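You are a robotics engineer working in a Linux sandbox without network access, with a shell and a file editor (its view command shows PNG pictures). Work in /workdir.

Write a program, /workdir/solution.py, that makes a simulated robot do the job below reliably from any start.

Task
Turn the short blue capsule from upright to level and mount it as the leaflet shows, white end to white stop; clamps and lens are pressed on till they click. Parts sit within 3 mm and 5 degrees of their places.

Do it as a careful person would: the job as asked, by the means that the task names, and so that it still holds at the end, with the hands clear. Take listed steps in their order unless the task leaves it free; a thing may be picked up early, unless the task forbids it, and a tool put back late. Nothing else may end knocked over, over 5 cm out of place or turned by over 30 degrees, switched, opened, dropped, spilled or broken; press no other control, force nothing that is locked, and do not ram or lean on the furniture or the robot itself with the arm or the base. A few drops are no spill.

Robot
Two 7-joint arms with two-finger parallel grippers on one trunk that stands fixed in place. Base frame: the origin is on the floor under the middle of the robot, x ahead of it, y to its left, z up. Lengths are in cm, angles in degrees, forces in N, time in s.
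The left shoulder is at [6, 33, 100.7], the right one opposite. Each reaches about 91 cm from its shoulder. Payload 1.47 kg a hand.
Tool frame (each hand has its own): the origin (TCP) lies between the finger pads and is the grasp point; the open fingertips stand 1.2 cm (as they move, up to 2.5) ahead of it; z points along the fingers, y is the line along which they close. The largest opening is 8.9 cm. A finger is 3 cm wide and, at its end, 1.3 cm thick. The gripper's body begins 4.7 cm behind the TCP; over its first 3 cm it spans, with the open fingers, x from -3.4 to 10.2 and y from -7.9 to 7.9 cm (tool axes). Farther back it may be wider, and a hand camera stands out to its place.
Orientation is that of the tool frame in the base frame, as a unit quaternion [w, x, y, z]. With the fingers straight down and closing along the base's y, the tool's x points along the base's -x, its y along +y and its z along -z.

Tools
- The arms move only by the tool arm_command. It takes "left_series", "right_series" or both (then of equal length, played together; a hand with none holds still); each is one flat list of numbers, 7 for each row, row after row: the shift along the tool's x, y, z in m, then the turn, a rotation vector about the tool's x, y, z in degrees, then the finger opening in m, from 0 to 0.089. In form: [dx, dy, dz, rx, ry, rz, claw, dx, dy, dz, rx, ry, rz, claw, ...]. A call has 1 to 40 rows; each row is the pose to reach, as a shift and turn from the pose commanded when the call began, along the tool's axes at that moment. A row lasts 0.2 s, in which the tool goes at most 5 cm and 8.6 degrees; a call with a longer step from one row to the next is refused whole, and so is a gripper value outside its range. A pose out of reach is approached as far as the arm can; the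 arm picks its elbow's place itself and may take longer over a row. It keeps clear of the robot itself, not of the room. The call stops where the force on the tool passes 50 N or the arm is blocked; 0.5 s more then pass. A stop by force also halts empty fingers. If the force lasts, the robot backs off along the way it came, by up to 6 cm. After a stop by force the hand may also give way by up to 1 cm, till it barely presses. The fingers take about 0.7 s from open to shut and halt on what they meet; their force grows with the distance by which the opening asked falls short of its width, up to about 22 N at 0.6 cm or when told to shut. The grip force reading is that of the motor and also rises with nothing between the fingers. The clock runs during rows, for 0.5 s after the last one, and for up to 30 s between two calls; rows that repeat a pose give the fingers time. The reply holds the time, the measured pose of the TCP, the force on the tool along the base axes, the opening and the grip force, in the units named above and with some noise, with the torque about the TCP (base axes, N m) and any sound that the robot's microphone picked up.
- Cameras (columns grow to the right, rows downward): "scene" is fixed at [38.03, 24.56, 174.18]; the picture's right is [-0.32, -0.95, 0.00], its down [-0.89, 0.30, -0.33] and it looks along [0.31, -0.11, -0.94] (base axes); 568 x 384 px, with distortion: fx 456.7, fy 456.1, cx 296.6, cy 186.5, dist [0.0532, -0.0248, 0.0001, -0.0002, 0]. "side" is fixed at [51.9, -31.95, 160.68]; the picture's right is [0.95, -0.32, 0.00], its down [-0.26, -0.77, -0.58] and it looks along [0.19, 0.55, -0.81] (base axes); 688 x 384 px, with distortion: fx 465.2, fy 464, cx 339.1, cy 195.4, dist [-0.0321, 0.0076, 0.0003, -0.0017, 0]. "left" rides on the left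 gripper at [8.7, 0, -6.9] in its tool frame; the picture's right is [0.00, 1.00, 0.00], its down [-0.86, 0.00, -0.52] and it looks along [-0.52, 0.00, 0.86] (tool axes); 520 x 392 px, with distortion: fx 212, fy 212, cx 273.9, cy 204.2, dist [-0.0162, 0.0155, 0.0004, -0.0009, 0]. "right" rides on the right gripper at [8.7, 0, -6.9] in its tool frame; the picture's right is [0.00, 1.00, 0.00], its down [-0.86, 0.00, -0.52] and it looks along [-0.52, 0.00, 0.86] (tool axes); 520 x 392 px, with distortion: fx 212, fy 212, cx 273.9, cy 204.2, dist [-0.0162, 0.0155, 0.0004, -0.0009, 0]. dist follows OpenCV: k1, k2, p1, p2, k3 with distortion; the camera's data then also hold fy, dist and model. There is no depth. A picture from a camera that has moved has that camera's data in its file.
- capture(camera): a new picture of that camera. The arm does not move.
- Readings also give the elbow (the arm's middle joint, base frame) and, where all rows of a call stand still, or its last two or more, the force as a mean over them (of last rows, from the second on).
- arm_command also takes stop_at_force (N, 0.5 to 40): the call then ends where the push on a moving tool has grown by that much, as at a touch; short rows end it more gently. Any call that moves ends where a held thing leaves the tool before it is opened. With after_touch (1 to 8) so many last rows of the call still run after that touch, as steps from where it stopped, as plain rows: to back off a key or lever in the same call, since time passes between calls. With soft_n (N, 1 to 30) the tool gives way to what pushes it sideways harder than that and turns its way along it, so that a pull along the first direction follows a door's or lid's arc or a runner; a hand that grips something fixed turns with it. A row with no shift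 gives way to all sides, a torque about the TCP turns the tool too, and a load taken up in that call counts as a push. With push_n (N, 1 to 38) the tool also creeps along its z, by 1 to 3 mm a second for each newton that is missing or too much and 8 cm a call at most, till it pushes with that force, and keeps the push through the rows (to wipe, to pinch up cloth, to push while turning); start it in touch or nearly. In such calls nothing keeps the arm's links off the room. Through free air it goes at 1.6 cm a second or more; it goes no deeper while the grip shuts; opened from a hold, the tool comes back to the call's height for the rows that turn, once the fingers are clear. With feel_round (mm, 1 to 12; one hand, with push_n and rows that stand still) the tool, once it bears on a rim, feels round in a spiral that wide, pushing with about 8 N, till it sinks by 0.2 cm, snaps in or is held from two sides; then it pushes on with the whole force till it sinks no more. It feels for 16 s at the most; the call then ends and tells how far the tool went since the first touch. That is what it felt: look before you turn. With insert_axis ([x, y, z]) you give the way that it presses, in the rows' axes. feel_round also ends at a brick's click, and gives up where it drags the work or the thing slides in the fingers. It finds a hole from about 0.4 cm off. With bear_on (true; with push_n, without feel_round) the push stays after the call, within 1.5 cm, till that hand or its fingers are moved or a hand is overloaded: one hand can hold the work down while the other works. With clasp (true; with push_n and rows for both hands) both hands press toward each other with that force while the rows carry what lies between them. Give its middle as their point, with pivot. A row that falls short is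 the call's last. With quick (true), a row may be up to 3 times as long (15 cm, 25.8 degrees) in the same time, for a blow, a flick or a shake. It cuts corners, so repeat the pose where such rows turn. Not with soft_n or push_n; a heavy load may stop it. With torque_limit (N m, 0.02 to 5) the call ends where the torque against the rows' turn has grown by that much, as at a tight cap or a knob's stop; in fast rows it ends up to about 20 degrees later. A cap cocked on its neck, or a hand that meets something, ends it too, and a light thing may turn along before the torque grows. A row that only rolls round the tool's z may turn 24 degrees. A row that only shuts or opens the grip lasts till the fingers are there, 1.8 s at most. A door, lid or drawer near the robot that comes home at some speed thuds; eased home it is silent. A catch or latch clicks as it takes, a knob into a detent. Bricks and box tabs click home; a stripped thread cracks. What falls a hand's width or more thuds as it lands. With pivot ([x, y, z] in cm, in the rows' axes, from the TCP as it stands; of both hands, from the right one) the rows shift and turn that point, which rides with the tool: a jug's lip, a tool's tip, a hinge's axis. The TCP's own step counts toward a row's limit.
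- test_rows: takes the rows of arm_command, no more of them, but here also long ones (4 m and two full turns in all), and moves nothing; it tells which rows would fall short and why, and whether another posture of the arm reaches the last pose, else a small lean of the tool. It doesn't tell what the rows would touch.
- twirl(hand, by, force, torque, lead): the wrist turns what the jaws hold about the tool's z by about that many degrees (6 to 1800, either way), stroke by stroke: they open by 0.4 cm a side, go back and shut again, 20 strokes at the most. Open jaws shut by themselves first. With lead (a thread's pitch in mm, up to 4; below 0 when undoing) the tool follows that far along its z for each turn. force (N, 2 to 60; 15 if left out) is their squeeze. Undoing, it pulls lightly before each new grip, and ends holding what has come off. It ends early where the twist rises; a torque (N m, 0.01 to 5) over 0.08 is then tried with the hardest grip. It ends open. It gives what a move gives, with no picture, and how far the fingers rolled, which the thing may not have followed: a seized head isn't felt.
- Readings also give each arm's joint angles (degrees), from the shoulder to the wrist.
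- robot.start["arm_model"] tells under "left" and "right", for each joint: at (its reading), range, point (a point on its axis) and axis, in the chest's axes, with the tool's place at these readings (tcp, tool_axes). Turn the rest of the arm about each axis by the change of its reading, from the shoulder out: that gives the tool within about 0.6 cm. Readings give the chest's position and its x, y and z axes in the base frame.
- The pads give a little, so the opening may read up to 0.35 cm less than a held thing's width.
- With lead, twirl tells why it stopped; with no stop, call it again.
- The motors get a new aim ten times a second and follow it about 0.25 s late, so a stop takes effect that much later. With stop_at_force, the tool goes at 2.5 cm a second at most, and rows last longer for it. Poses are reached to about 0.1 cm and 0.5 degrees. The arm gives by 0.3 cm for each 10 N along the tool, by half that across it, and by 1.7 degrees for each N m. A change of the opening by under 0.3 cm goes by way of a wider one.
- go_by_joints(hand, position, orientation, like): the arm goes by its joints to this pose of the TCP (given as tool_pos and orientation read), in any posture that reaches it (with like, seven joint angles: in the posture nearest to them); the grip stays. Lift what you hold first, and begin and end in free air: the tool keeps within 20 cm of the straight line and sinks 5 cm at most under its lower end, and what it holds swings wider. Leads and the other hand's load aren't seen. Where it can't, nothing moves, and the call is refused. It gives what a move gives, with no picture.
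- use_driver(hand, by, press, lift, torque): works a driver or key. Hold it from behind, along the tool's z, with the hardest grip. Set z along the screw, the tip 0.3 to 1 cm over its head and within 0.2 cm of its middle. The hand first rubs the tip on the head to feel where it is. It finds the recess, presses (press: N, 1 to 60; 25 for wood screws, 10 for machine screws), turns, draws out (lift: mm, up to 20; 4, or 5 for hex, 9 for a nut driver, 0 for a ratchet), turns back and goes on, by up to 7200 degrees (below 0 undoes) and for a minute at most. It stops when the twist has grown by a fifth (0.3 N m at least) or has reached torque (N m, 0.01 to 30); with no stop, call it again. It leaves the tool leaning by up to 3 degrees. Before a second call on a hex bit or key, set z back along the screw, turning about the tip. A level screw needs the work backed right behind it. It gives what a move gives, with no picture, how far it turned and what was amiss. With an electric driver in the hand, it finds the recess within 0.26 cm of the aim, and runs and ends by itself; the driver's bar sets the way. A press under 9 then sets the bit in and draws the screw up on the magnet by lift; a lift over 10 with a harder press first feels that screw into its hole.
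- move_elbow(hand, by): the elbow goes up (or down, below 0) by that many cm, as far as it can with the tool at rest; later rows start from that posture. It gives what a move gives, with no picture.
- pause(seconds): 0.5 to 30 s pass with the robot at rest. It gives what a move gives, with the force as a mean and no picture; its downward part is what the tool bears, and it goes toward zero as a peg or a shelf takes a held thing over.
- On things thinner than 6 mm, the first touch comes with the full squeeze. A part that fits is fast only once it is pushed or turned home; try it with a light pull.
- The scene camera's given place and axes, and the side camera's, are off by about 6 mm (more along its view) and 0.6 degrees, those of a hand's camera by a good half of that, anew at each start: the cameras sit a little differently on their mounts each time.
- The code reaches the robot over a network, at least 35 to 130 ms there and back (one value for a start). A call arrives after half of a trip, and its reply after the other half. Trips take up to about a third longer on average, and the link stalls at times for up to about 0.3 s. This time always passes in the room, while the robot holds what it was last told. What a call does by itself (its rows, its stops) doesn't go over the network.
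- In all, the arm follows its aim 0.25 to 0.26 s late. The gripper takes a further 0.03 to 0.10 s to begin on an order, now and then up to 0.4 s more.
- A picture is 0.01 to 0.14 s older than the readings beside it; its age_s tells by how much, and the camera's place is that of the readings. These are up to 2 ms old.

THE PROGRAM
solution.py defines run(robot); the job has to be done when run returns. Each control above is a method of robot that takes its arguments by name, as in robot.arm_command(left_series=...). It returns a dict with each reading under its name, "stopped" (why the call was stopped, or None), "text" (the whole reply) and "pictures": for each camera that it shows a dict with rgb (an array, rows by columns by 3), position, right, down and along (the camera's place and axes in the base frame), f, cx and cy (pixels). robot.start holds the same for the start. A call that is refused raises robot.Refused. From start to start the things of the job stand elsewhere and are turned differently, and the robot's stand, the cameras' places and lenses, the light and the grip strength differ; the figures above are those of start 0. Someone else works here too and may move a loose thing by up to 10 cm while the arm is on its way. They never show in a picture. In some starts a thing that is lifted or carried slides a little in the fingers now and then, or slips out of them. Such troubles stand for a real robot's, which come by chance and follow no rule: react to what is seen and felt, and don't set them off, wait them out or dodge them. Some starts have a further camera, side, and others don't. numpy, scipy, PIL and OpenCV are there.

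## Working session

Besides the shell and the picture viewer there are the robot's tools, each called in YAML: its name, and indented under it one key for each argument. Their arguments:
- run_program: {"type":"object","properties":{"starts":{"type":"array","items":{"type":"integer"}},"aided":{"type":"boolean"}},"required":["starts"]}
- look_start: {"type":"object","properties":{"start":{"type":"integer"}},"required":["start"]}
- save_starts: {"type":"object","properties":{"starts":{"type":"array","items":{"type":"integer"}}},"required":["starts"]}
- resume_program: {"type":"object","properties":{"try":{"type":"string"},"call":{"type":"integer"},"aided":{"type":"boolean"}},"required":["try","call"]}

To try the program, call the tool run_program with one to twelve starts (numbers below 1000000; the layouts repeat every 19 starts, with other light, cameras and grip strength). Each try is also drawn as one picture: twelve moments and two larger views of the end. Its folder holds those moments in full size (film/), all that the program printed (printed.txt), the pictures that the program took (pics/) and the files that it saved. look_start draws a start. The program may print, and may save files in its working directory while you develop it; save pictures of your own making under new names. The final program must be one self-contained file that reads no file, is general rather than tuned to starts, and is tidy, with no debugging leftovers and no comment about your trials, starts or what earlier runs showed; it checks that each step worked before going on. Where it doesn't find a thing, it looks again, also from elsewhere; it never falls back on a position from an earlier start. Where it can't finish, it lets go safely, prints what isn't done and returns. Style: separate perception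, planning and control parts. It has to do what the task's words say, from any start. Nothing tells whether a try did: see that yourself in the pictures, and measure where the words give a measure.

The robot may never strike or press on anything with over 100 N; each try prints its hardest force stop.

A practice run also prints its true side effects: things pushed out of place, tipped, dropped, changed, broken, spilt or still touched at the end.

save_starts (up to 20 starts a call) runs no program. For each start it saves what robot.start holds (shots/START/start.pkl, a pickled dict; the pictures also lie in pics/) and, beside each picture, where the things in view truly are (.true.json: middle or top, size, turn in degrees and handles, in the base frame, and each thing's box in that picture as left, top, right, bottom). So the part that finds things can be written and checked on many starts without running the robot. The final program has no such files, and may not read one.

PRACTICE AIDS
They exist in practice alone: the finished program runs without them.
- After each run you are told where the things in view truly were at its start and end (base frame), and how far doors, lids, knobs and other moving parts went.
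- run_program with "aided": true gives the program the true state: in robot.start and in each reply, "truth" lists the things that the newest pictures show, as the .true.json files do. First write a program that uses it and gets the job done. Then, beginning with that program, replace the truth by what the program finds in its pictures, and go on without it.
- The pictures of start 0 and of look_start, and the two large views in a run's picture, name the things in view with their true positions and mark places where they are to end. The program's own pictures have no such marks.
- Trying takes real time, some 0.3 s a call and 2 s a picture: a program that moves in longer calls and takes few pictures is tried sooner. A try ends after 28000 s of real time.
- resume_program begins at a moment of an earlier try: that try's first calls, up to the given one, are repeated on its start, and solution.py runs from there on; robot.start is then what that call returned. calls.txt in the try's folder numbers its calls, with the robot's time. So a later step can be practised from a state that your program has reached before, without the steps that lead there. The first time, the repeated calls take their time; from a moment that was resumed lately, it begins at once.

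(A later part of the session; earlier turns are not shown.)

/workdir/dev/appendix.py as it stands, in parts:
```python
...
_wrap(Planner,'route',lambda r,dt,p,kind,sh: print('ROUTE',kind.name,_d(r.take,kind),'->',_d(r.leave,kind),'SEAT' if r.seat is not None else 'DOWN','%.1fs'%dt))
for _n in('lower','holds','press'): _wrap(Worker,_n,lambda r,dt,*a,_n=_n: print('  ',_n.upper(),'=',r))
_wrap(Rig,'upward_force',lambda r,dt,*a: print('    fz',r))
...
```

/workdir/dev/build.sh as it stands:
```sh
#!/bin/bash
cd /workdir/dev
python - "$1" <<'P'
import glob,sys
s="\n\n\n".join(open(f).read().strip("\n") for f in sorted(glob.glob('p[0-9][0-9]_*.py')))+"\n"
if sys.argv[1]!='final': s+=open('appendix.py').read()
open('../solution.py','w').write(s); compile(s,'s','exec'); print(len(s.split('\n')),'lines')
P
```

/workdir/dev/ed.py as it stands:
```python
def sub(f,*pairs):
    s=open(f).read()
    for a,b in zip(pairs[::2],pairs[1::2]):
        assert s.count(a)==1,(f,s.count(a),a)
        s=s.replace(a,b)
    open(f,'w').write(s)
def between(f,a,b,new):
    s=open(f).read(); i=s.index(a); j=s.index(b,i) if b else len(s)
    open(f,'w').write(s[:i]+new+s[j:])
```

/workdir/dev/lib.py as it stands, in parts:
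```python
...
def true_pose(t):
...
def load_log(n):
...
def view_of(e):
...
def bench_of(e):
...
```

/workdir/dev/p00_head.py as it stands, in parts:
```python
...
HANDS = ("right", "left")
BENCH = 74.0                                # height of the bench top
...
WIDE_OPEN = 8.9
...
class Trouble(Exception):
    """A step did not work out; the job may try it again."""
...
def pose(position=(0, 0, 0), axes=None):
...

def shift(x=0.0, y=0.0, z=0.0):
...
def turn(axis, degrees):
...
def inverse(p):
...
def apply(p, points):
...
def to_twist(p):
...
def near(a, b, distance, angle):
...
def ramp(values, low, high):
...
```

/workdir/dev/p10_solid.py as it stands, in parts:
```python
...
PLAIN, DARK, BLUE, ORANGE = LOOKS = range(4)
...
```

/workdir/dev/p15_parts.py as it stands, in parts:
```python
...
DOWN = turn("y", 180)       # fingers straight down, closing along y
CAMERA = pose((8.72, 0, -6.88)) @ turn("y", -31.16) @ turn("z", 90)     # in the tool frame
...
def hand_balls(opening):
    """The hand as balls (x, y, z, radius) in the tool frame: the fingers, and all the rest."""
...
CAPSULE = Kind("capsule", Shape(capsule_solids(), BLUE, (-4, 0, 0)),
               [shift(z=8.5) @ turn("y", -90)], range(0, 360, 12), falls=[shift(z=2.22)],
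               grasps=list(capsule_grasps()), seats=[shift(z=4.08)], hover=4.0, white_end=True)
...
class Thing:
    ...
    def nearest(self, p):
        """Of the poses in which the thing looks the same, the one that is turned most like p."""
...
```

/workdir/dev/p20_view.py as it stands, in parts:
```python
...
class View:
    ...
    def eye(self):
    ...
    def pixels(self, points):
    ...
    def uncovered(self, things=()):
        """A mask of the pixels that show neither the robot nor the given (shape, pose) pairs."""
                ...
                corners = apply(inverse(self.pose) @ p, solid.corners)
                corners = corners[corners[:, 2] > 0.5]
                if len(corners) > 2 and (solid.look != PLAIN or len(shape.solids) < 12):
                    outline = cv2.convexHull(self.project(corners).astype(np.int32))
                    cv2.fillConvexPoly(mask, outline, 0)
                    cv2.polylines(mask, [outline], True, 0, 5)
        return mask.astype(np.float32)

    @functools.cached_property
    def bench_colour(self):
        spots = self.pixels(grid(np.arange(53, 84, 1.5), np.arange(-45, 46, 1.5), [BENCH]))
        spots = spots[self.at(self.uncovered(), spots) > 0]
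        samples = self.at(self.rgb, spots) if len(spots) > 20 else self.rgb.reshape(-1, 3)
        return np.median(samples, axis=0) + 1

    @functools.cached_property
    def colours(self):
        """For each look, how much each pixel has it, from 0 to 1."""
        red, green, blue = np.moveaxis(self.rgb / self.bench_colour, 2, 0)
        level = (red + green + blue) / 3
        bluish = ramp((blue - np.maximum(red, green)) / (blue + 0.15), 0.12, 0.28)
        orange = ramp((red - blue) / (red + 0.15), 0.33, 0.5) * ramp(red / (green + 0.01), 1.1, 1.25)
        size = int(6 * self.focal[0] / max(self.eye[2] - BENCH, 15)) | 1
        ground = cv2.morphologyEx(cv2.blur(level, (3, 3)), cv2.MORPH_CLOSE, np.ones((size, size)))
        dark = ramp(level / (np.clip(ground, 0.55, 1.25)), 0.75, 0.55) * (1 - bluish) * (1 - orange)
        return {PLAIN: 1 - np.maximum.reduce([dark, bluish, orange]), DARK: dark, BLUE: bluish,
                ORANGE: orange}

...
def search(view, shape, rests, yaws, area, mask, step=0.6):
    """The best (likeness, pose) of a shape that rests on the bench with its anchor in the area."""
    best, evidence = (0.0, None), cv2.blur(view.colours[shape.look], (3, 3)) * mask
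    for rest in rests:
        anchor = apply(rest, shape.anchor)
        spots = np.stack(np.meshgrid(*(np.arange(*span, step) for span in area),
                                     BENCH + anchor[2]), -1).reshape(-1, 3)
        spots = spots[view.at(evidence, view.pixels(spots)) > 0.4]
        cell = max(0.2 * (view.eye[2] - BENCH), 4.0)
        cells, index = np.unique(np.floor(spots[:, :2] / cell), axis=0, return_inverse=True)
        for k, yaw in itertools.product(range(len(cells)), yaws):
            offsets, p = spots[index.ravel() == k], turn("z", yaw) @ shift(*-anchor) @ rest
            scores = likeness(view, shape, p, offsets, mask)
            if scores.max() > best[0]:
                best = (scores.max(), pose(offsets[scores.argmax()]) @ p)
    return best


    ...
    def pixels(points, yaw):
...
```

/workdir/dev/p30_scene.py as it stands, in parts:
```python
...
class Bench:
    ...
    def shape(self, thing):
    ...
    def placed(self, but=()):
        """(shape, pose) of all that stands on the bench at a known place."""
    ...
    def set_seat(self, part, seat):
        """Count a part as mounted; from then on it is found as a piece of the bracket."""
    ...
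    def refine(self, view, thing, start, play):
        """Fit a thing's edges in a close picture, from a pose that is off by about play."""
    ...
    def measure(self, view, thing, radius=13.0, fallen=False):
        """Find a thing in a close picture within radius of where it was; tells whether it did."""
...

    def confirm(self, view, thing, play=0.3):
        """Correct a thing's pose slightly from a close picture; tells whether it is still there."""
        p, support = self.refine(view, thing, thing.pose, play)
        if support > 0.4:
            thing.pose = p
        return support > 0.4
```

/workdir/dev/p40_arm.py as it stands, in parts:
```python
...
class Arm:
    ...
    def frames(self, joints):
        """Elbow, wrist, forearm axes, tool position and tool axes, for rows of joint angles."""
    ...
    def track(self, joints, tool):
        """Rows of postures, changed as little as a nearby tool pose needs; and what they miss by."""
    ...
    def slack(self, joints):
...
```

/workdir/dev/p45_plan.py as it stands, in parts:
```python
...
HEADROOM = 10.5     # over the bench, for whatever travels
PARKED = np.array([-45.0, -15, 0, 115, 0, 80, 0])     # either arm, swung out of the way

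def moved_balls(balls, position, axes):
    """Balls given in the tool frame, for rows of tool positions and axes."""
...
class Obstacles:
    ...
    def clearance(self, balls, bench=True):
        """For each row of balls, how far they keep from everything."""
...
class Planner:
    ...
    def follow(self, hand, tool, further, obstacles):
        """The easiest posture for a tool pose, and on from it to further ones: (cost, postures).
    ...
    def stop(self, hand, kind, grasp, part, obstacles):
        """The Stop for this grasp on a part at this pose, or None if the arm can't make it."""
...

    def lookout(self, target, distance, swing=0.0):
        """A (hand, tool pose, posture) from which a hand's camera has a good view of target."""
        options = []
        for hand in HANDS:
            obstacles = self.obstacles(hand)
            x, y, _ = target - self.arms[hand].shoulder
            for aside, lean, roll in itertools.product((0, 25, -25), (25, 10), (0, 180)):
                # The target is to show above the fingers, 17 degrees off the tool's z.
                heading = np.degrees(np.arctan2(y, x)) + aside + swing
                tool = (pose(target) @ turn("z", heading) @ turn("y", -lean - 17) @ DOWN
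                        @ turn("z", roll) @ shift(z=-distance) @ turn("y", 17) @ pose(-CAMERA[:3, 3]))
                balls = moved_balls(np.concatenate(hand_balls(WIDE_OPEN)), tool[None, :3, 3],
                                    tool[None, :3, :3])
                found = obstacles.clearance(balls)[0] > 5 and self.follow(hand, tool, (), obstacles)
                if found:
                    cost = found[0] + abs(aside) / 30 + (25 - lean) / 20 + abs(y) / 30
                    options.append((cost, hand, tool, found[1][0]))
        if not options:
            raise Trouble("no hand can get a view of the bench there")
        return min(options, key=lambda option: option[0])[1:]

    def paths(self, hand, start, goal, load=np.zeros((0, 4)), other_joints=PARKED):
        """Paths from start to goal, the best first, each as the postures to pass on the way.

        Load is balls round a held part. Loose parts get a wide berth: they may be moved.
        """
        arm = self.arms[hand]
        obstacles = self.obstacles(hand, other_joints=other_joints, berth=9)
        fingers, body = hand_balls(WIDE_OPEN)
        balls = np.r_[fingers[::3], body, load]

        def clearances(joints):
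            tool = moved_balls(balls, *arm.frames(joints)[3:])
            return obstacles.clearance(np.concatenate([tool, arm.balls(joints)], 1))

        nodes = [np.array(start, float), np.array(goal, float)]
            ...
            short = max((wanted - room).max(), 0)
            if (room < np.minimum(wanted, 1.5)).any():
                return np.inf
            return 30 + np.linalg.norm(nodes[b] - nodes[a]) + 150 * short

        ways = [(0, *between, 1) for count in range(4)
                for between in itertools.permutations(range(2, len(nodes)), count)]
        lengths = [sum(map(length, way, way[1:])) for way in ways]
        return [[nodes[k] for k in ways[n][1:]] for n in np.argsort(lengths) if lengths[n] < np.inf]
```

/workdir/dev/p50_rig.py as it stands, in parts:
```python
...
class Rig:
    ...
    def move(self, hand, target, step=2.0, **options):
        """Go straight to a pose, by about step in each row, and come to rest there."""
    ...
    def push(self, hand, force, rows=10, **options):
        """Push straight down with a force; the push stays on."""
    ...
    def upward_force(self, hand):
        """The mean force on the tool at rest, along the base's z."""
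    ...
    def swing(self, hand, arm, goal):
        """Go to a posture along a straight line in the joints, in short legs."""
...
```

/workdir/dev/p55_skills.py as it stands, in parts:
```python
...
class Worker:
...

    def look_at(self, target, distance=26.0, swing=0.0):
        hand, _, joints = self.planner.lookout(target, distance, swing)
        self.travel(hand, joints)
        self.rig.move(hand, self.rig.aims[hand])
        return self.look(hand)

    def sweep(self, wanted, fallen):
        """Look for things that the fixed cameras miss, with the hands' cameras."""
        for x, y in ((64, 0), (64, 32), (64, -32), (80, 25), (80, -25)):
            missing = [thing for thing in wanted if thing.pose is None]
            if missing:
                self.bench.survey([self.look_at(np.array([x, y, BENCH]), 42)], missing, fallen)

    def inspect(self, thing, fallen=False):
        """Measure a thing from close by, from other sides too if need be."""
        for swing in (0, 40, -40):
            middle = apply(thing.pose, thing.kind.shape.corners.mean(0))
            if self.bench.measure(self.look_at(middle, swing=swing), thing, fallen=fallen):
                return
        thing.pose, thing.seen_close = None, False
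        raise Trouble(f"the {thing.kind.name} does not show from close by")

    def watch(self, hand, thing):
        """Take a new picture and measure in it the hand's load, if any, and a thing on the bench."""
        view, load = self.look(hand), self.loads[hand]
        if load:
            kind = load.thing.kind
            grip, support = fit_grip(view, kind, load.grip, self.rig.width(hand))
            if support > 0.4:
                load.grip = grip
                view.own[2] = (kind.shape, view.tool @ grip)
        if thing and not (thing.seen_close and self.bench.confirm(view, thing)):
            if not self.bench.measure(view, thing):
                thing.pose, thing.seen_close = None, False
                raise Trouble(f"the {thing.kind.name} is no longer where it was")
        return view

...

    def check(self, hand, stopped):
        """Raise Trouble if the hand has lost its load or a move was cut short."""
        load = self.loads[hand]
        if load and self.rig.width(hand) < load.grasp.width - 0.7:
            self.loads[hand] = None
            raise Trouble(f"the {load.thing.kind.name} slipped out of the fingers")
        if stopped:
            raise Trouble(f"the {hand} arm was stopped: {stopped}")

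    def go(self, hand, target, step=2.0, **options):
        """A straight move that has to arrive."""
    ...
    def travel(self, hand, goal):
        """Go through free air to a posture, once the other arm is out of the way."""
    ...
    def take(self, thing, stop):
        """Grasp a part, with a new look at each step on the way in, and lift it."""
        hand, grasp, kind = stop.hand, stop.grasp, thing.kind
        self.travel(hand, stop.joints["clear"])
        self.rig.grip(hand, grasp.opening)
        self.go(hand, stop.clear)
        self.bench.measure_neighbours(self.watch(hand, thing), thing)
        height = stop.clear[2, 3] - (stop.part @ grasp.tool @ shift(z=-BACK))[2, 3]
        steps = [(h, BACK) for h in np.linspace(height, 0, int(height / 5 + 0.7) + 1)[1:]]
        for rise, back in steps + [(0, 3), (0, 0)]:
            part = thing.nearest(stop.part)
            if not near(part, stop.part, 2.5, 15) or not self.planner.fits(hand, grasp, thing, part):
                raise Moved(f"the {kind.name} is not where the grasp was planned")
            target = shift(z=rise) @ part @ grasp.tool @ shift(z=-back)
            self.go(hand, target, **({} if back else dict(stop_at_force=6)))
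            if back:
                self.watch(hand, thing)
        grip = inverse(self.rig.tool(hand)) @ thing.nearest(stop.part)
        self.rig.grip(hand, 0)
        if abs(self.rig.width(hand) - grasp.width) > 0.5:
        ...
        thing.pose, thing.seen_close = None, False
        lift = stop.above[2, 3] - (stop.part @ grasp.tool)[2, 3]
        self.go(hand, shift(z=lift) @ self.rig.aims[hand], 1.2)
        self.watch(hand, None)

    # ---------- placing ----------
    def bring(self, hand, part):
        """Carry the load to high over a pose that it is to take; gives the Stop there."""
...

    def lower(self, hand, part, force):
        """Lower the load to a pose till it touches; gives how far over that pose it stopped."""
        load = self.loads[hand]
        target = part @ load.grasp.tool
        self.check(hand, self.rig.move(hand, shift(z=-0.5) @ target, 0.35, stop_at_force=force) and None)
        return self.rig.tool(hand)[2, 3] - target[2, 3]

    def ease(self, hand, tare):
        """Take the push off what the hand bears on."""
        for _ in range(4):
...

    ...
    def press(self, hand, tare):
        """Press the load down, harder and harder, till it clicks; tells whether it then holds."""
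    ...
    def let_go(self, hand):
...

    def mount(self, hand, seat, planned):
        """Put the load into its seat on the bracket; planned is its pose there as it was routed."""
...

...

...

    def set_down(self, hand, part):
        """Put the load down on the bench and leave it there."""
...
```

```bash
cd /workdir/dev; export OMP_NUM_THREADS=1 OPENBLAS_NUM_THREADS=1; cat > t.py <<'E'
exec(open('lib.py').read())
e=load_log('17_1')[3]; v=view_of(e); b=bench_of(e)
T=true_pose([t for t in e['truth'] if 'blue' in t['name']][0]); th=b.parts[0]; m=v.uncovered(b.placed(but=[th,b.leaflet]))
area=[(c-4,c+4) for c in th.pose[:2,3]]
s,p=search(v,CAPSULE.shape,CAPSULE.stands,CAPSULE.yaws,area,m,1.0); print(s,to_twist(inverse(T)@p))
area=[(c-1.3,c+1.3) for c in p[:2,3]]
s,p=search(v,CAPSULE.shape,CAPSULE.stands,CAPSULE.yaws,area,m,.25); print(s,to_twist(inverse(T)@p))
print(v.pixels(apply(T,CAPSULE.shape.anchor)),v.pixels(T[:3,3]))
E
python t.py
```

```text
0.4954564794898033 [  0.     0.03   2.01 126.    -0.     0.  ]
0.6690648747608066 [  0.    -0.39   0.76 162.     0.     0.  ]
[271.45 177.41] [271.09 158.25]
```

```bash
cd /workdir/dev; export OMP_NUM_THREADS=1 OPENBLAS_NUM_THREADS=1; cat > e.py <<'E'
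exec(open('ed.py').read())
sub('p20_view.py','''    best, evidence = (0.0, None), cv2.blur(view.colours[shape.look], (3, 3)) * mask
''','''    best, evidence = (0.0, None), cv2.blur(view.colours[shape.look], (3, 3))
    if shape.look == BLUE:      # the stud, the label or a clamp may lie over the anchor
        evidence = view.closed(evidence, 3)
    evidence = evidence * mask
''','''        size = int(6 * self.focal[0] / max(self.eye[2] - BENCH, 15)) | 1
        ground = cv2.morphologyEx(cv2.blur(level, (3, 3)), cv2.MORPH_CLOSE, np.ones((size, size)))
''','''        ground = self.closed(cv2.blur(level, (3, 3)), 6)
''','''    @functools.cached_property
    def bench_colour(self):''','''    def closed(self, image, width):
        """The image with its low spots filled, up to about this width on the bench."""
        size = int(width * self.focal[0] / max(self.eye[2] - BENCH, 15)) | 1
        return cv2.morphologyEx(image, cv2.MORPH_CLOSE, np.ones((size, size)))

    @functools.cached_property
    def bench_colour(self):''')
E
python e.py; python t.py; cat tplan.py
```

```text
1.045559510588646 [0.   0.24 0.02 6.   0.   0.  ]
1.0365855880081654 [0.   0.19 0.07 6.   0.   0.  ]
[271.45 177.41] [271.09 158.25]
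exec(open('lib.py').read())
LF={0:(92,8,-85),1:(94,-14,-80),2:(76.5,13,-92),3:(87,-1.5,-81),4:(86,1,-86),5:(81,3,-98),6:(91,4,-90),7:(83,7.5,-83),8:(96,-16.5,-78),9:(90,-16.5,-98),10:(86,-7.5,-80),11:(89.5,-7,-75),12:(90,4,-99),13:(77.6,-7.3,-99),14:(93.5,2,-99),15:(87,-10,-97),16:(86.5,-12,-90),17:(88,6,-97),18:(84.5,-7,-88)}
def setup(s):
    d=pickle.load(open(f'../shots/{s}/start.pkl','rb')); b=Bench(); T=truth_of(s)
    for t in T:
        for th in b.things:
            if th.pose is None and th.kind.name==t['name'].split()[-1]: th.pose=true_pose(t); break
    x,y,a=LF[s]; b.leaflet.pose=shift(x,y,74)@turn('z',a)@LEAFLET.stands[0]
    return d,b
def desc(st,kind):
    c=st.part@st.grasp.tool
    return f"{st.hand[0]} g{kind.grasps.index(st.grasp)} w{st.grasp.width} gc{st.grasp.cost:.1f} tilt{np.degrees(np.arccos(-c[2,2])):.0f} c={st.cost:.1f} q={st.joints['above'].round().astype(int)}"
def play(d,b,tag):
    P=Planner(d,b); q={h:PARKED for h in HANDS}
    for th in(b.bracket,b.parts[0]):
        h,tool,j=P.lookout(apply(th.pose,th.kind.shape.corners.mean(0)),26); print(tag,' look',h,tool[:3,3],j.round())
    for kind in(CAPSULE,CLAMP,CLAMP,LENS):
        for it in range(3):
            t0=time.time()
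            try:
                r=P.route(kind,{}); t1=time.time(); h=r.take.hand; o=q[HANDS[1-HANDS.index(h)]]
                p1=P.paths(h,q[h],r.take.joints['clear'],np.zeros((0,4)),o); keep=r.thing.pose; r.thing.pose=None
                load=np.c_[apply(inverse(r.take.grasp.tool),kind.shape.skin[::8]),np.full(len(kind.shape.skin[::8]),0.3)]
                p2=P.paths(h,r.take.joints['above'],r.leave.joints['above'],load,o)
                if not p1 or not p2: raise Trouble(f'path {len(p1)} {len(p2)} '+desc(r.take,kind)+desc(r.leave,kind))
                p1,p2=p1[0],p2[0]
            except Trouble as e: print(tag,'  FAIL',kind.name,e); return False
            print(tag,' ',kind.name,desc(r.take,kind),'->',desc(r.leave,kind),'SEAT' if r.seat is not None else f'DOWN {to_twist(r.leave.part)[[0,1,5]]}',len(p1),len(p2),f'{t1-t0:.1f}s {time.time()-t1:.1f}s')
            if r.seat is not None: b.set_seat(r.thing,r.seat); break
            r.thing.pose=r.leave.part
    return True
if __name__=='__main__':
  for s in range(int(sys.argv[1]),int(sys.argv[2])):
    d,b=setup(s); play(d,b,s)
```

```bash
cd /workdir/dev; export OMP_NUM_THREADS=1 OPENBLAS_NUM_THREADS=1; cat > e.py <<'E'
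exec(open('ed.py').read())
between('p45_plan.py','    def lookout(','    def paths(','''    def lookout(self, target, distance, slant, swing=0.0):
        """A (hand, posture) from which a hand's camera has a good view of target.

        The line of sight leans by slant, and comes from the robot's side but for the swing.
        """
        options = []
        for hand in HANDS:
            obstacles = self.obstacles(hand, berth=BERTH)
            x, y, _ = target - self.arms[hand].shoulder
            for aside, roll, farther in itertools.product((0, 25, -25), (0, 80, -80, 150, -150), (0, 7)):
                # The target is to show above the fingers, 17 degrees off the tool's z.
                heading = np.degrees(np.arctan2(y, x)) + aside + swing
                tool = (pose(target) @ turn("z", heading) @ turn("y", -slant) @ DOWN @ turn("z", roll)
                        @ shift(z=-distance - farther) @ turn("y", 17) @ pose(-CAMERA[:3, 3]))
                balls = moved_balls(np.concatenate(hand_balls(WIDE_OPEN)), tool[None, :3, 3],
                                    tool[None, :3, :3])
                found = obstacles.clearance(balls)[0] > 3 and self.follow(hand, tool, (), obstacles)
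                if found:
                    folded = ramp(found[1][0, 3], 125, 160) + ramp(found[1][0, 5], 10, -40)
                    cost = found[0] + folded + abs(aside) / 30 + farther / 5 + abs(y) / 30
                    options.append((cost + abs(roll) / 300, hand, found[1][0]))
        if not options:
            raise Trouble("no hand can get a view of the bench there")
        return min(options, key=lambda option: option[0])[1:]

    def passable(self, hand, joints, target, load):
        """Whether a short straight move from this posture arrives and touches nothing."""
        arm, obstacles = self.arms[hand], self.obstacles(hand)
        (goal,), (miss,) = arm.track(joints[None], target)
        way, balls = np.linspace(joints, goal, 6), np.r_[hand_balls(WIDE_OPEN)[1], load]
        balls = np.concatenate([moved_balls(balls, *arm.frames(way)[3:]), arm.balls(way)], 1)
        return miss < 0.3 and arm.slack(goal).min() > 3 and obstacles.clearance(balls).min() > 1

''')
sub('p45_plan.py','''    def paths(self, hand, start, goal, load=np.zeros((0, 4)), other_joints=PARKED):''','''    def paths(self, hand, start, goal, load=np.zeros((0, 4)), other_joints=PARKED, berth=BERTH):''',
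'other_joints=other_joints, berth=9)','other_joints=other_joints, berth=berth)',
'''        return [[nodes[k] for k in ways[n][1:]] for n in np.argsort(lengths) if lengths[n] < np.inf]
''','''        if berth and min(lengths) == np.inf:
            return self.paths(hand, start, goal, load, other_joints, 0)
        return [[nodes[k] for k in ways[n][1:]] for n in np.argsort(lengths) if lengths[n] < np.inf]
''',
'''PARKED = np''','''BERTH = 9.0         # kept from loose parts where there is a choice
PARKED = np''')
sub('p55_skills.py','''    def look_at(self, target, distance=26.0, swing=0.0):
        hand, _, joints = self.planner.lookout(target, distance, swing)
''','''    def look_at(self, target, distance, slant, swing=0.0):
        hand, joints = self.planner.lookout(target, distance, slant, swing)
''','np.array([x, y, BENCH]), 42)','np.array([x, y, BENCH]), 42, 15)',
'''            if self.bench.measure(self.look_at(middle, swing=swing), thing, fallen=fallen):
''','''            slant = 45 if middle[2] > BENCH + 6 else 20
            if self.bench.measure(self.look_at(middle, 27, slant, swing), thing, fallen=fallen):
''')
between('p55_skills.py','    def lower(','    def ease(','''    def lower(self, hand, part, force):
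        """Lower the load to a pose till it touches; gives how far over that pose it stopped."""
        target = part @ self.loads[hand].grasp.tool
        self.rig.move(hand, shift(z=-0.8) @ target, 0.35, stop_at_force=force)
        self.check(hand)
        return self.rig.tool(hand)[2, 3] - target[2, 3]

''')
sub('p55_skills.py','def check(self, hand, stopped):','def check(self, hand, stopped=None):')
between('p55_skills.py','    def mount(','    def set_down(','''    def peek(self, hand):
        """Measure the bracket from beside a load that hides it from straight above."""
        above, load = self.rig.aims[hand], self.loads[hand].balls()
        sides = [above @ shift(y=y) for y in (11, -11, 8, -8)]
        sides = [p for p in sides if self.planner.passable(hand, self.rig.joints(hand), p, load)]
        for side in sides[:2]:
            self.go(hand, side, 3.0)
            view = self.watch(hand, None)
            self.go(hand, above, 3.0)
            if self.bench.locate(view, self.bench.bracket):
                return
        raise Trouble("the bracket does not show beside the load")

    def seat(self, hand, part):
        """Lower the load from just over its seat and push it home; tells whether it sits."""
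        target = part @ self.loads[hand].grasp.tool
        tare, self.rig.clicked = self.rig.upward_force(hand), False
        short = self.lower(hand, part, 4)
        if self.loads[hand].thing.kind.clicks:
            sits = -0.6 < short < 1 and self.press(hand, tare)
        else:
            if -0.5 < short < 1.2:
                self.check(hand, self.rig.push(hand, 8, 6))
            sits = abs(self.rig.tool(hand)[2, 3] - target[2, 3]) < 0.45
        self.ease(hand, tare)
        return sits

    def mount(self, hand, seat, planned):
        """Put the load into its seat on the bracket; planned is its pose there as it was routed."""
        load, bracket = self.loads[hand], self.bench.bracket
        thing, kind = load.thing, load.thing.kind
        in_sight = None if kind is CAPSULE else bracket

        def aim():
            return Thing(kind, bracket.pose @ seat).nearest(planned)

        for _ in range(5):
            planned = self.bring(hand, aim()).part
            if in_sight:
                self.watch(hand, bracket)
            else:
                self.peek(hand)
            for height in (kind.hover + 2.5, kind.hover, kind.hover)[0 if in_sight else 2:]:
                if near(aim(), planned, 2.5, 12):
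                    self.go(hand, shift(z=height) @ aim() @ load.grasp.tool)
                    self.watch(hand, in_sight)
            if near(aim(), planned, 2.5, 12):
                self.go(hand, shift(z=kind.hover) @ aim() @ load.grasp.tool)
                if self.seat(hand, aim()):
                    self.bench.set_seat(thing, seat)
                    self.let_go(hand)
                    return
            self.lift(hand)
        raise Trouble(f"the {kind.name} does not go into its seat")

''')
sub('p55_skills.py','''        if thing and not (thing.seen_close and self.bench.confirm(view, thing)):
            if not self.bench.measure(view, thing):
                thing.pose, thing.seen_close = None, False
                raise Trouble(f"the {thing.kind.name} is no longer where it was")
''','''        if thing and not self.bench.locate(view, thing):
            thing.pose, thing.seen_close = None, False
            raise Trouble(f"the {thing.kind.name} is no longer where it was")
''','''        lift = stop.above[2, 3] - (stop.part @ grasp.tool)[2, 3]
        self.go(hand, shift(z=lift) @ self.rig.aims[hand], 1.2)
        self.watch(hand, None)
''','''        self.lift(hand)
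        self.watch(hand, None)

    def lift(self, hand):
        """Raise the load straight up, high enough to travel."""
        load, tool = self.loads[hand], self.rig.aims[hand]
        lack = BENCH + HEADROOM - apply(tool @ load.grip, load.thing.kind.shape.corners)[:, 2].min()
        if lack > 0.3:
            self.go(hand, shift(z=lack) @ tool, 1.0)
''')
sub('p30_scene.py','''    def confirm(self, view, thing, play=0.3):
        """Correct a thing's pose slightly from a close picture; tells whether it is still there."""
        p, support = self.refine(view, thing, thing.pose, play)
        if support > 0.4:
            thing.pose = p
        return support > 0.4
''','''    def locate(self, view, thing):
        """Measure a thing anew, where it was or else nearby; tells whether it was found."""
        if thing.seen_close:
            p, support = self.refine(view, thing, thing.pose, 0.3)
            if support > 0.4:
                thing.pose = p
                return True
        return self.measure(view, thing)
''')
sub('tplan.py',"h,tool,j=P.lookout(apply(th.pose,th.kind.shape.corners.mean(0)),26); print(tag,' look',h,tool[:3,3],j.round())","t0=time.time(); h,j=P.lookout(apply(th.pose,th.kind.shape.corners.mean(0)),27,45 if th.kind is CAPSULE else 20); print(tag,' look',h,P.arms[h].tool(j)[:3,3],j.round(),len(P.paths(h,PARKED,j)[0]),'%.1fs'%(time.time()-t0))")
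sub('appendix.py',"('lower','holds','press')","('lower','holds','press','seat')")
E
python e.py; (python tplan.py 0 10 > o1.txt 2>&1 &  python tplan.py 10 19 > o2.txt 2>&1; wait); cat o1.txt o2.txt | grep -E 'look|FAIL|Error' | cut -c1-150; grep -c DOWN o1.txt o2.txt
```

```text
0  look left [68.54 16.99 93.39] [   8.   27.    2.   92.   25.   51. -128.] 1 0.4s
0  look right [ 55.18 -13.31 100.36] [  9.  -5.   9. 125.  25.  39. 130.] 1 0.3s
1  look right [ 66.41 -19.8   93.39] [   6.   21.    1.   99.   26.   49. -130.] 2 0.5s
1  look right [ 64.1  -41.32 100.36] [ -5.   6.  -7. 113.  24.  40. 132.] 1 0.3s
2  look left [61.68 10.09 93.39] [  12.   19.    5.  104.   25.   47. -130.] 1 0.5s
2  look right [ 55.87 -19.66 100.36] [  8.  -7.   3. 128.  25.  38. 130.] 1 0.5s
3  look right [64.74 -5.8  93.39] [ 31.  27.  -1.  91. -25.  51. 128.] 2 0.4s
3  look right [ 46.95 -28.41 100.36] [-27. -37.  32. 149.  33.  38. 156.] 1 0.3s
4  look right [60.45 -4.14 93.39] [ 35.  21.  -1. 100. -26.  49. 130.] 1 0.4s
4  look right [ 55.48 -34.88 100.36] [   2.  -11.    1.  132.  -24.   38. -130.] 1 0.3s
5  look right [53.52  0.75 93.39] [ 43.  15.  -2. 108. -27.  47. 132.] 1 0.4s
5  look right [ 62.53 -20.83 100.36] [  11.    4.    6.  115.  -24.   39. -132.] 1 0.3s
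6  look right [62.06  0.09 93.39] [ 36.  28.  -0.  90. -25.  51. 128.] 1 0.6s
6  look right [ 68.04 -20.37 100.36] [  12.   14.    3.  102.  -23.   42. -134.] 1 0.5s
7  look left [61.18 -1.23 93.39] [ 38.  27.  -1.  91. -25.  51. 128.] 1 0.6s
7  look right [ 55.67 -27.79 100.36] [  2. -10.  -0. 131.  25.  38. 130.] 1 0.5s
8  look right [67.16 -9.83 93.39] [ 26.  28.   0.  89. -25.  52. 128.] 2 0.5s
8  look right [ 66.71 -30.25 100.36] [   9.   10.   -3.  108.  -22.   40. -134.] 1 0.4s
9  look right [66.28 -7.39 93.39] [ 28.  28.   0.  89. -26.  52. 128.] 2 0.5s
9  look right [ 55.16 -31.4  100.36] [ -2. -12.  -1. 132.  24.  38. 130.] 1 0.5s
10  look right [60.73 -3.68 93.39] [ 34.  22.  -0.  99. -26.  49. 130.] 2 0.4s
10  look right [ 54.46 -28.15 100.36] [  2. -13.  -1. 133.  24.  38. 130.] 1 0.4s
11  look left [65.49 21.92 93.39] [   1.   19.    4.  103.   25.   48. -130.] 1 0.4s
11  look right [ 66.32 -28.02 100.36] [ -2.   9.   3. 109.  22.  40. 134.] 1 0.5s
12  look right [68.9  -9.22 93.39] [ 28.  41.   0.  66. -25.  72. 150.] 2 0.3s
12  look right [ 47.53 -25.45 100.36] [-22. -34.  31. 147.  30.  37. 158.] 1 0.3s
13  look right [55.91 -5.41 93.39] [ 40.  13.  -6. 111. -26.  46. 132.] 2 0.4s
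13  look right [ 58.63 -29.01 100.36] [  16.   -5.   -8.  125.  -25.   39. -130.] 1 0.4s
14  look right [59.48  2.79 93.39] [ 41.  26.  -2.  93. -25.  51. 128.] 2 0.3s
14  look right [ 49.83 -26.42 100.36] [  6. -22.  -3. 141.  23.  39. 130.] 1 0.3s
15  look left [61.   -2.95 93.39] [ 38.  29.   1.  88. -26.  52. 128.] 1 0.5s
15  look right [ 51.97 -21.31 100.36] [  17.  -15.    2.  135.  -24.   39. -130.] 1 0.5s
16  look right [55.9  -1.64 93.39] [ 38.  16.  -0. 107. -27.  47. 132.] 2 0.5s
16  look right [ 46.51 -26.25 100.36] [-24. -37.  32. 149.  33.  39. 156.] 1 0.5s
17  look left [69.37  5.11 93.39] [  16.   36.    3.   77.   22.   55. -124.] 1 0.5s
17  look right [ 49.25 -18.02 100.36] [ 16. -19.  -2. 138.  24.  39. 130.] 1 0.4s
18  look left [67.53  8.36 93.39] [  13.   30.    4.   87.   23.   52. -126.] 1 0.5s
18  look right [ 53.63 -33.17 100.36] [ -3. -15.  -2. 135.  24.  39. 130.] 1 0.5s
o1.txt:10
o2.txt:8
```

```bash
cd /workdir/dev; ./build.sh
```

```text
1770 lines
```

run_program:
  starts: [0,1,2,4]
  aided: true

```text
start 0: the program ran to its end; ended at 167 s after 96 calls; force stops 0; side effects: cm capsule is still touched; picture: runs/018_start0/film.png
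truly, at the start (base frame, cm): capsule bracket middle [71.2, 9.4, 76.6], turned 128.0 degrees; short blue capsule middle [60.4, -7.0, 82.5], turned -173.0 degrees; black strap clamp middle [66.9, 38.8, 77.5], turned -77.0 degrees; black strap clamp middle [63.8, 25.6, 77.5], turned -88.0 degrees; orange lens middle [68.0, 46.0, 75.1], turned -35.0 degrees
truly, at the end (base frame, cm): capsule bracket middle [71.2, 9.4, 76.6], turned 128.0 degrees; short blue capsule middle [71.3, 9.2, 87.2], turned 128.0 degrees; black strap clamp middle [66.9, 38.8, 77.5], turned -77.0 degrees; black strap clamp middle [63.8, 25.6, 77.5], turned -88.0 degrees; orange lens middle [68.0, 46.0, 75.1], turned -35.0 degrees; leaflet middle [100.3, 9.1, 87.3], turned -86.0 degrees
4.  ] d [0.03 0.08 0.   0.1 ] 0.90 ERR [-0.01 -0.01  0.    0.    0.   -0.39] tilt0
   #79 t=143.3 l rows5  at [71.24  9.23 82.8 ] e[-0.   -0.11  0.01] F[-0.4, 0.0, -1.8] w5.61   
  look 17 left 0.0s 
    grip capsule d [ 0.   -0.   -0.    0.01 -0.09 -0.01] 0.68 ERR [ 0.06 -0.06 -0.1   0.07  0.1  -0.38] tilt0 0.1s
   #81 t=144.7 l rows3  at [71.33  9.21 82.79] e[ 0.09 -0.13  0.01] F[0.1, 0.1, -2.2] w5.61   
   #82 t=146.1 l rows4  at [71.33  9.21 82.8 ] e[ 0.09 -0.13  0.02] F[0.6, -0.4, -1.9] w5.61   
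    fz -1.44
   #83 t=148.2 l rows16 {'stop_at_force': 4} at [71.29  9.38 81.11] e[0.05 0.04 3.13] F[0.5, -0.2, -0.2] w5.61  stopped in row 8 (left hand): the force on the tool changed by as much as was asked; the commanded pose now li 
   LOWER = 2.325352533279556
   #84 t=149.6 l rows4  at [71.3   9.39 81.12] e[0.01 0.01 0.01] F[-0.7, -0.1, -2.1] w5.61   
    fz -1.52
   SEAT = False
   #85 t=151.9 l rows9  at [71.22  9.24 87.56] e[-0.07 -0.14  0.12] F[0.3, -0.3, -2.0] w5.61   
   #86 t=153.1 l rows3  at [71.29  9.29 87.41] e[ 0.05 -0.05 -0.01] F[-0.3, 0.1, -1.5] w5.61   
   #87 t=154.9 l rows6  at [62.57  2.65 87.26] e[ 0.02  0.05 -0.05] F[0.4, -0.4, -1.3] w5.61   
  look 18 left 0.0s 
    grip capsule d [ 0.   -0.    0.    0.03 -0.12  0.  ] 0.66 ERR [ 0.2  -0.08 -0.05 -0.06 -0.23 -0.37] tilt0 0.1s
   #89 t=156.9 l rows6  at [71.22  9.57 87.47] e[-0.02  0.23  0.05] F[0.1, -0.5, -1.5] w5.61   
    refine bracket [71.3   9.46 74.  ] d [-0.   -0.1   0.   -0.01] 0.91 ERR [-0.01 -0.11  0.    0.    0.   -0.4 ] tilt0
   #90 t=158.7 l rows5  at [71.26  9.45 82.79] e[-0.06  0.05  0.  ] F[-0.2, -0.4, -1.9] w5.61   
  look 19 left 0.0s 
    grip capsule d [ 0.    0.   -0.01  0.01 -0.07  0.01] 0.66 ERR [ 0.21 -0.08 -0.11 -0.15  0.04 -0.38] tilt1 0.2s
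   #92 t=160.1 l rows3  at [71.27  9.35 82.84] e[-0.06 -0.04  0.06] F[-0.6, -1.1, -2.1] w5.61   
   #93 t=161.5 l rows4  at [71.27  9.35 82.79] e[-0.06 -0.04  0.01] F[-0.6, 0.2, -1.6] w5.61   
    fz -1.43
   #94 t=163.6 l rows16 {'stop_at_force': 4} at [71.44  9.36 80.95] e[ 0.11 -0.03  2.97] F[0.6, 0.1, -1.5] w5.61  stopped in row 8 (left hand): the force on the tool changed by as much as was asked; the commanded pose now li 
   LOWER = 2.1668823093530705
   #95 t=165.0 l rows4  at [71.45  9.37 80.97] e[0.01 0.01 0.02] F[-1.1, 0.5, -0.8] w5.61   
    fz -1.42
   SEAT = False
   #96 t=167.3 l rows9  at [71.24  9.27 87.57] e[-0.2  -0.09  0.14] F[0.2, 0.2, -1.6] w5.61   
Trying again: the capsule does not go into its seat.

start 1: the program ran to its end; ended at 326 s after 195 calls; force stops 0; side effects: none; picture: runs/018_start1/film.png
truly, at the start (base frame, cm): capsule bracket middle [69.3, -12.3, 76.6], turned 156.0 degrees; short blue capsule middle [71.8, -38.5, 82.5], turned 174.0 degrees; black strap clamp middle [64.6, 20.5, 77.5], turned -126.0 degrees; black strap clamp middle [64.8, 5.7, 77.5], turned -111.0 degrees; orange lens middle [75.3, 18.4, 75.1], turned 23.0 degrees
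truly, at the end (base frame, cm): capsule bracket middle [69.4, -12.4, 76.6], turned 155.0 degrees; short blue capsule middle [69.4, -12.4, 78.5], turned 155.0 degrees; black strap clamp middle [73.6, -14.3, 78.4], turned 155.0 degrees; black strap clamp middle [65.2, -10.5, 78.4], turned 155.0 degrees; orange lens middle [69.4, -12.4, 81.5], turned -18.0 degrees
 -0.16 -0.05  0.98  0.  ] tilt2 0.0s
    refine bracket [ 69.48 -12.43  74.  ] d [ 0.   -0.09  0.    0.1 ] 0.69 ERR [-0.09 -0.01  0.    0.    0.    0.35] tilt0
   #179 t=300.9 l rows4  at [ 68.03 -11.7   84.87] e[ 0.12 -0.01 -0.05] F[-0.2, 0.7, -0.4] w2.13   
  look 39 left 0.0s 
    grip lens d [ 0.02  0.01 -0.01 -0.01 -0.12 -0.02] 0.94 ERR [ 0.23 -0.04 -0.12 -0.07 -0.11 -0.  ] tilt3 0.1s
    refine bracket [ 69.47 -12.5   74.  ] d [-0.01  0.07  0.   -0.07] 0.69 ERR [-0.1   0.06  0.    0.    0.    0.28] tilt0
   #181 t=302.9 l rows3  at [ 67.96 -11.84  84.76] e[ 0.05 -0.06 -0.16] F[-0.4, 0.6, -0.4] w2.13   
  look 40 left 0.0s 
    grip lens d [ 0.01  0.   -0.01  0.    0.03 -0.  ] 0.94 ERR [ 0.17 -0.1  -0.23 -0.07 -0.08 -0.  ] tilt3 0.1s
    refine bracket [ 69.44 -12.54  74.  ] d [ 0.    0.05  0.   -0.01] 0.73 ERR [-0.1   0.11  0.    0.    0.    0.27] tilt0
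   #183 t=304.9 l rows3  at [ 67.81 -11.94  84.84] e[-0.08 -0.12 -0.07] F[-0.4, -0.5, 0.3] w2.13   
   #184 t=306.4 l rows4  at [ 67.82 -11.93  84.83] e[-0.07 -0.11 -0.08] F[0.4, 0.3, -0.4] w2.13   
    fz -0.22
   #185 t=308.4 l rows9 {'stop_at_force': 4} at [ 67.92 -11.83  83.37] e[ 0.03 -0.01  0.66] F[-0.3, -0.1, 0.0] w2.13  stopped in row 7 (left hand): the force on the tool changed by as much as was asked; the commanded pose now li ['heard: snap']
   LOWER = -0.14039275980535137
   #186 t=309.8 l rows4  at [ 67.9  -11.85  83.37] e[-0.02 -0.02  0.  ] F[-0.2, 1.2, -0.8] w2.13   
    fz 0.16
   #187 t=311.2 l rows4  at [ 67.9  -11.86  83.37] e[-0.02 -0.03  0.  ] F[1.6, 2.2, -0.4] w2.13   
    fz 0.14
   #188 t=312.4 l rows3  at [ 67.92 -11.78  83.48] e[ 0.    0.05 -0.04] F[0.2, 1.1, -2.6] w2.13   
   #189 t=313.8 l rows4  at [ 67.94 -11.78  83.48] e[ 0.02  0.05 -0.04] F[0.1, 0.2, -4.3] w2.13   
    fz -3.08
   #190 t=315.1 l rows3  at [ 67.96 -11.79  83.47] e[0.04 0.04 0.1 ] F[-0.4, 0.0, -1.5] w2.13   
   HOLDS = True
   PRESS = True
   #191 t=316.4 l rows4  at [ 67.95 -11.78  83.43] e[0.03 0.05 0.06] F[0.0, 1.2, -2.3] w2.13   
    fz -1.55
   SEAT = True
   #192 t=317.6 l rows1  at [ 67.91 -11.75  83.45] e[-0.01  0.08  0.08] F[-0.5, -0.3, 0.4] w4.6   
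   #193 t=320.0 l rows9  at [ 66.   -10.98  89.01] e[ 0.15 -0.12  0.09] F[-0.1, -0.4, 0.4] w4.6   
   #194 t=323.2 l goj  at [ 65.28  38.21 100.9 ] e[ 0.05 -0.01  0.02] F[-0.3, -0.5, -0.2] w4.6 q[-10  15   9  94 -13  61 -77]  
   #195 t=325.5 l goj  at [ 34.31  61.31 107.3 ] e[-0.12 -0.05 -0.04] F[-0.6, 0.5, 0.7] w4.6 q[-42 -15  -2 116  -1  80   1]

start 2: the program ran to its end; ended at 441 s after 281 calls; force stops 0; side effects: cm lens is still touched; picture: runs/018_start2/film.png
truly, at the start (base frame, cm): capsule bracket middle [63.2, 2.2, 76.6], turned 81.0 degrees; short blue capsule middle [61.8, -14.0, 82.5], turned -166.0 degrees; black strap clamp middle [62.7, 36.5, 77.5], turned -85.0 degrees; black strap clamp middle [56.4, 29.6, 77.5], turned -95.0 degrees; orange lens middle [60.6, 21.7, 75.1], turned -4.0 degrees
truly, at the end (base frame, cm): capsule bracket middle [63.1, 2.2, 76.6], turned 81.0 degrees; short blue capsule middle [63.1, 2.2, 78.5], turned 81.0 degrees; black strap clamp middle [62.4, -2.4, 78.4], turned -99.0 degrees; black strap clamp middle [63.8, 6.7, 78.4], turned 81.0 degrees; orange lens middle [62.9, 1.9, 87.5], turned 14.0 degrees; leaflet middle [84.9, 14.2, 87.3], turned -91.0 degrees
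6 l rows3  at [63.07  1.98 84.09] e[-0.08  0.03 -0.06] F[-0.9, 0.5, 0.4] w2.18   
   #266 t=418.0 l rows4  at [63.06  1.99 84.07] e[-0.09  0.04 -0.08] F[0.5, 0.6, -0.5] w2.18   
    fz -0.21
   HOLDS = False
   PRESS = False
   #267 t=419.4 l rows4  at [63.06  1.99 84.06] e[-0.09  0.04 -0.09] F[0.1, 0.5, -0.5] w2.18   
    fz 0.1
   SEAT = False
   #268 t=421.4 l rows7  at [63.03  2.12 88.66] e[-0.12  0.17 -0.1 ] F[0.2, 0.1, 0.0] w2.18   
   #269 t=422.6 l rows3  at [62.95  2.13 89.03] e[-0.12  0.15 -0.05] F[0.7, 0.4, 0.7] w2.18   
  look 46 left 0.0s 
    grip lens d [  0.09   0.     0.09   0.02 -14.59   0.  ] 0.53 ERR [  1.24   0.03  -1.56   0.25 -14.77   0.03] tilt19 0.8s
    refine bracket [63.09  2.09 74.  ] d [ 0.1  -0.01  0.   -0.13] 0.83 ERR [-0.11 -0.01  0.    0.    0.   -0.44] tilt0
   #271 t=425.8 l rows6  at [62.86  2.2  88.67] e[-0.27  0.01  0.04] F[0.4, -0.6, -0.1] w2.18   
  look 47 left 0.0s 
    grip lens d [  0.57  -0.     0.63   0.03 -12.1    0.03] 0.68 ERR [  0.54   0.13  -2.04  -0.13 -12.22  -0.01] tilt5 0.9s
    refine bracket [63.01  1.97 74.  ] d [-0.14  0.06  0.   -0.03] 0.73 ERR [-0.24  0.05  0.    0.    0.   -0.47] tilt0
   #273 t=429.1 l rows6  at [62.98  2.85 86.21] e[-0.2  -0.03 -0.13] F[-0.3, 0.5, -0.4] w2.18   
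  look 48 left 0.0s 
    grip lens d [  0.26   0.    -0.07  -0.01 -12.71  -0.01] 0.71 ERR [  0.67   0.06  -2.1   -0.1  -12.68  -0.01] tilt8 0.8s
    refine bracket [63.07  1.9  74.  ] d [-0.06 -0.07  0.    0.3 ] 0.75 ERR [-0.3  -0.02  0.    0.    0.   -0.17] tilt0
   #275 t=432.2 l rows6  at [63.13  3.   85.99] e[-0.13  0.07 -0.12] F[0.8, 0.2, 0.6] w2.18   
  look 49 left 0.0s 
    grip lens d [ 0.04 -0.   -0.05  0.   -0.2   0.  ] 0.71 ERR [ 0.09  0.07 -2.14 -0.04 -0.34 -0.  ] tilt20 0.0s
    refine bracket [63.03  1.93 74.  ] d [0.02 0.05 0.   0.08] 0.78 ERR [-0.28  0.03  0.    0.    0.   -0.09] tilt0
   #277 t=434.1 l rows3  at [63.06  3.07 86.11] e[-0.16  0.12  0.07] F[-0.4, 0.5, -0.3] w2.18   
   #278 t=435.6 l rows4  at [63.07  3.08 86.12] e[-0.15  0.13  0.08] F[0.5, -0.7, -0.7] w2.18   
    fz -0.24
   #279 t=437.9 l rows9 {'stop_at_force': 4} at [63.12  3.22 83.74] e[-0.1   0.27 -0.1 ] F[-0.1, 0.0, 0.3] w2.18   
   LOWER = -0.9047271747396906
   #280 t=439.4 l rows4  at [63.12  3.22 83.74] e[-0.1   0.27 -0.1 ] F[0.4, -0.7, 0.2] w2.18   
    fz -0.19
   SEAT = False
   #281 t=441.4 l rows7  at [63.08  3.07 88.63] e[-0.14  0.12 -0.09] F[-0.3, -0.2, -0.4] w2.18   
Trying again: the lens does not go into its seat.

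start 4: the program ran to its end; ended at 371 s after 230 calls; force stops 0; side effects: none; picture: runs/018_start4/film.png
truly, at the start (base frame, cm): capsule bracket middle [67.5, -8.0, 76.6], turned -101.0 degrees; short blue capsule middle [62.5, -39.1, 82.5], turned -168.0 degrees; black strap clamp middle [64.5, 18.0, 77.5], turned -117.0 degrees; black strap clamp middle [67.4, 6.4, 77.5], turned -97.0 degrees; orange lens middle [67.4, 25.2, 75.1], turned 38.0 degrees
truly, at the end (base frame, cm): capsule bracket middle [67.4, -7.9, 76.6], turned -101.0 degrees; short blue capsule middle [67.4, -7.9, 78.5], turned -101.0 degrees; black strap clamp middle [66.5, -12.4, 78.4], turned -101.0 degrees; black strap clamp middle [68.2, -3.4, 78.4], turned -101.0 degrees; orange lens middle [67.4, -7.9, 81.5], turned 23.0 degrees
4.  ] d [-0.    0.01  0.    0.11] 0.72 ERR [-0.02  0.08  0.    0.    0.   -0.51] tilt0
   #213 t=345.7 l rows4  at [66.84 -7.67 85.49] e[ 0.24 -0.09 -0.2 ] F[-0.2, 0.5, 0.2] w2.19   
  look 45 left 0.0s 
    grip lens d [ 0.1  -0.   -0.1   0.04  1.82  0.02] 0.74 ERR [ 0.01  0.03 -0.71 -0.17  1.84  0.  ] tilt9 0.1s
    refine bracket [67.48 -8.03 74.  ] d [ 0.14  0.03  0.   -0.1 ] 0.68 ERR [ 0.11  0.1   0.    0.    0.   -0.61] tilt0
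   #215 t=347.5 l rows3  at [66.65 -7.84 85.41] e[ 0.09 -0.14 -0.15] F[0.3, 0.3, 0.1] w2.19   
  look 46 left 0.0s 
    grip lens d [ 0.63  0.01 -0.08 -0.05 -9.92 -0.  ] 0.97 ERR [  0.36   0.05  -0.39  -0.12 -10.    -0.01] tilt11 0.7s
    refine bracket [67.37 -8.03 74.  ] d [ 0.02 -0.11  0.    0.08] 0.69 ERR [ 0.14 -0.    0.    0.    0.   -0.54] tilt0
   #217 t=350.3 l rows5  at [66.31 -7.78 85.06] e[ 0.29 -0.26 -0.06] F[0.0, -0.3, 0.1] w2.19   
   #218 t=351.6 l rows4  at [66.31 -7.79 85.05] e[ 0.   -0.01 -0.01] F[-0.4, 0.8, 0.0] w2.19   
    fz 0.07
   #219 t=353.9 l rows9 {'stop_at_force': 4} at [65.87 -7.46 83.22] e[-0.15  0.06  0.3 ] F[0.0, 0.1, 0.7] w2.19  stopped in row 9 (left hand): the force on the tool changed by as much as was asked; the commanded pose now li ['heard: snap']
   LOWER = -0.500289600898526
   #220 t=355.3 l rows4  at [65.88 -7.47 83.23] e[ 0.01 -0.01  0.01] F[0.3, 0.1, -0.2] w2.19   
    fz 0.39
   #221 t=356.7 l rows4  at [65.88 -7.47 83.23] e[ 0.01 -0.01  0.01] F[-1.2, 0.1, 0.3] w2.19   
    fz 0.15
   #222 t=357.8 l rows3  at [65.97 -7.36 83.36] e[ 0.1   0.1  -0.01] F[0.5, 0.3, -3.8] w2.19   
   #223 t=359.2 l rows4  at [65.97 -7.37 83.38] e[0.1  0.09 0.01] F[0.1, 0.8, -3.4] w2.19   
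    fz -3.3
   #224 t=360.3 l rows3  at [66.   -7.41 83.36] e[0.13 0.05 0.14] F[0.6, 0.4, -2.6] w2.19   
   HOLDS = True
   PRESS = True
   #225 t=361.7 l rows4  at [65.98 -7.37 83.34] e[0.11 0.09 0.12] F[-0.3, -0.4, -1.5] w2.19   
    fz -1.6
   SEAT = True
   #226 t=362.9 l rows1  at [66.01 -7.51 83.35] e[ 0.14 -0.05  0.13] F[-0.1, -1.8, 0.5] w4.56   
   #227 t=365.2 l rows9  at [62.65 -6.11 88.12] e[0.13 0.06 0.09] F[-0.6, -0.1, -0.2] w4.56   
   #228 t=367.5 l goj  at [68.09 26.29 94.9 ] e[ 0.16 -0.1  -0.01] F[-0.5, -0.6, 0.3] w4.56 q[ 18  16 -11 109  -9  32  20]  
   #229 t=369.0 l goj  at [ 55.08  51.2  101.39] e[-0.09 -0.17 -0.07] F[-0.2, -0.4, 0.6] w4.56 q[ -4   0 -15 112  -5  56  10]  
   #230 t=371.3 l goj  at [ 34.47  61.44 107.32] e[ 0.    0.05 -0.05] F[0.2, 0.5, 0.6] w4.56 q[-42 -15  -3 115  -1  80   1]
```

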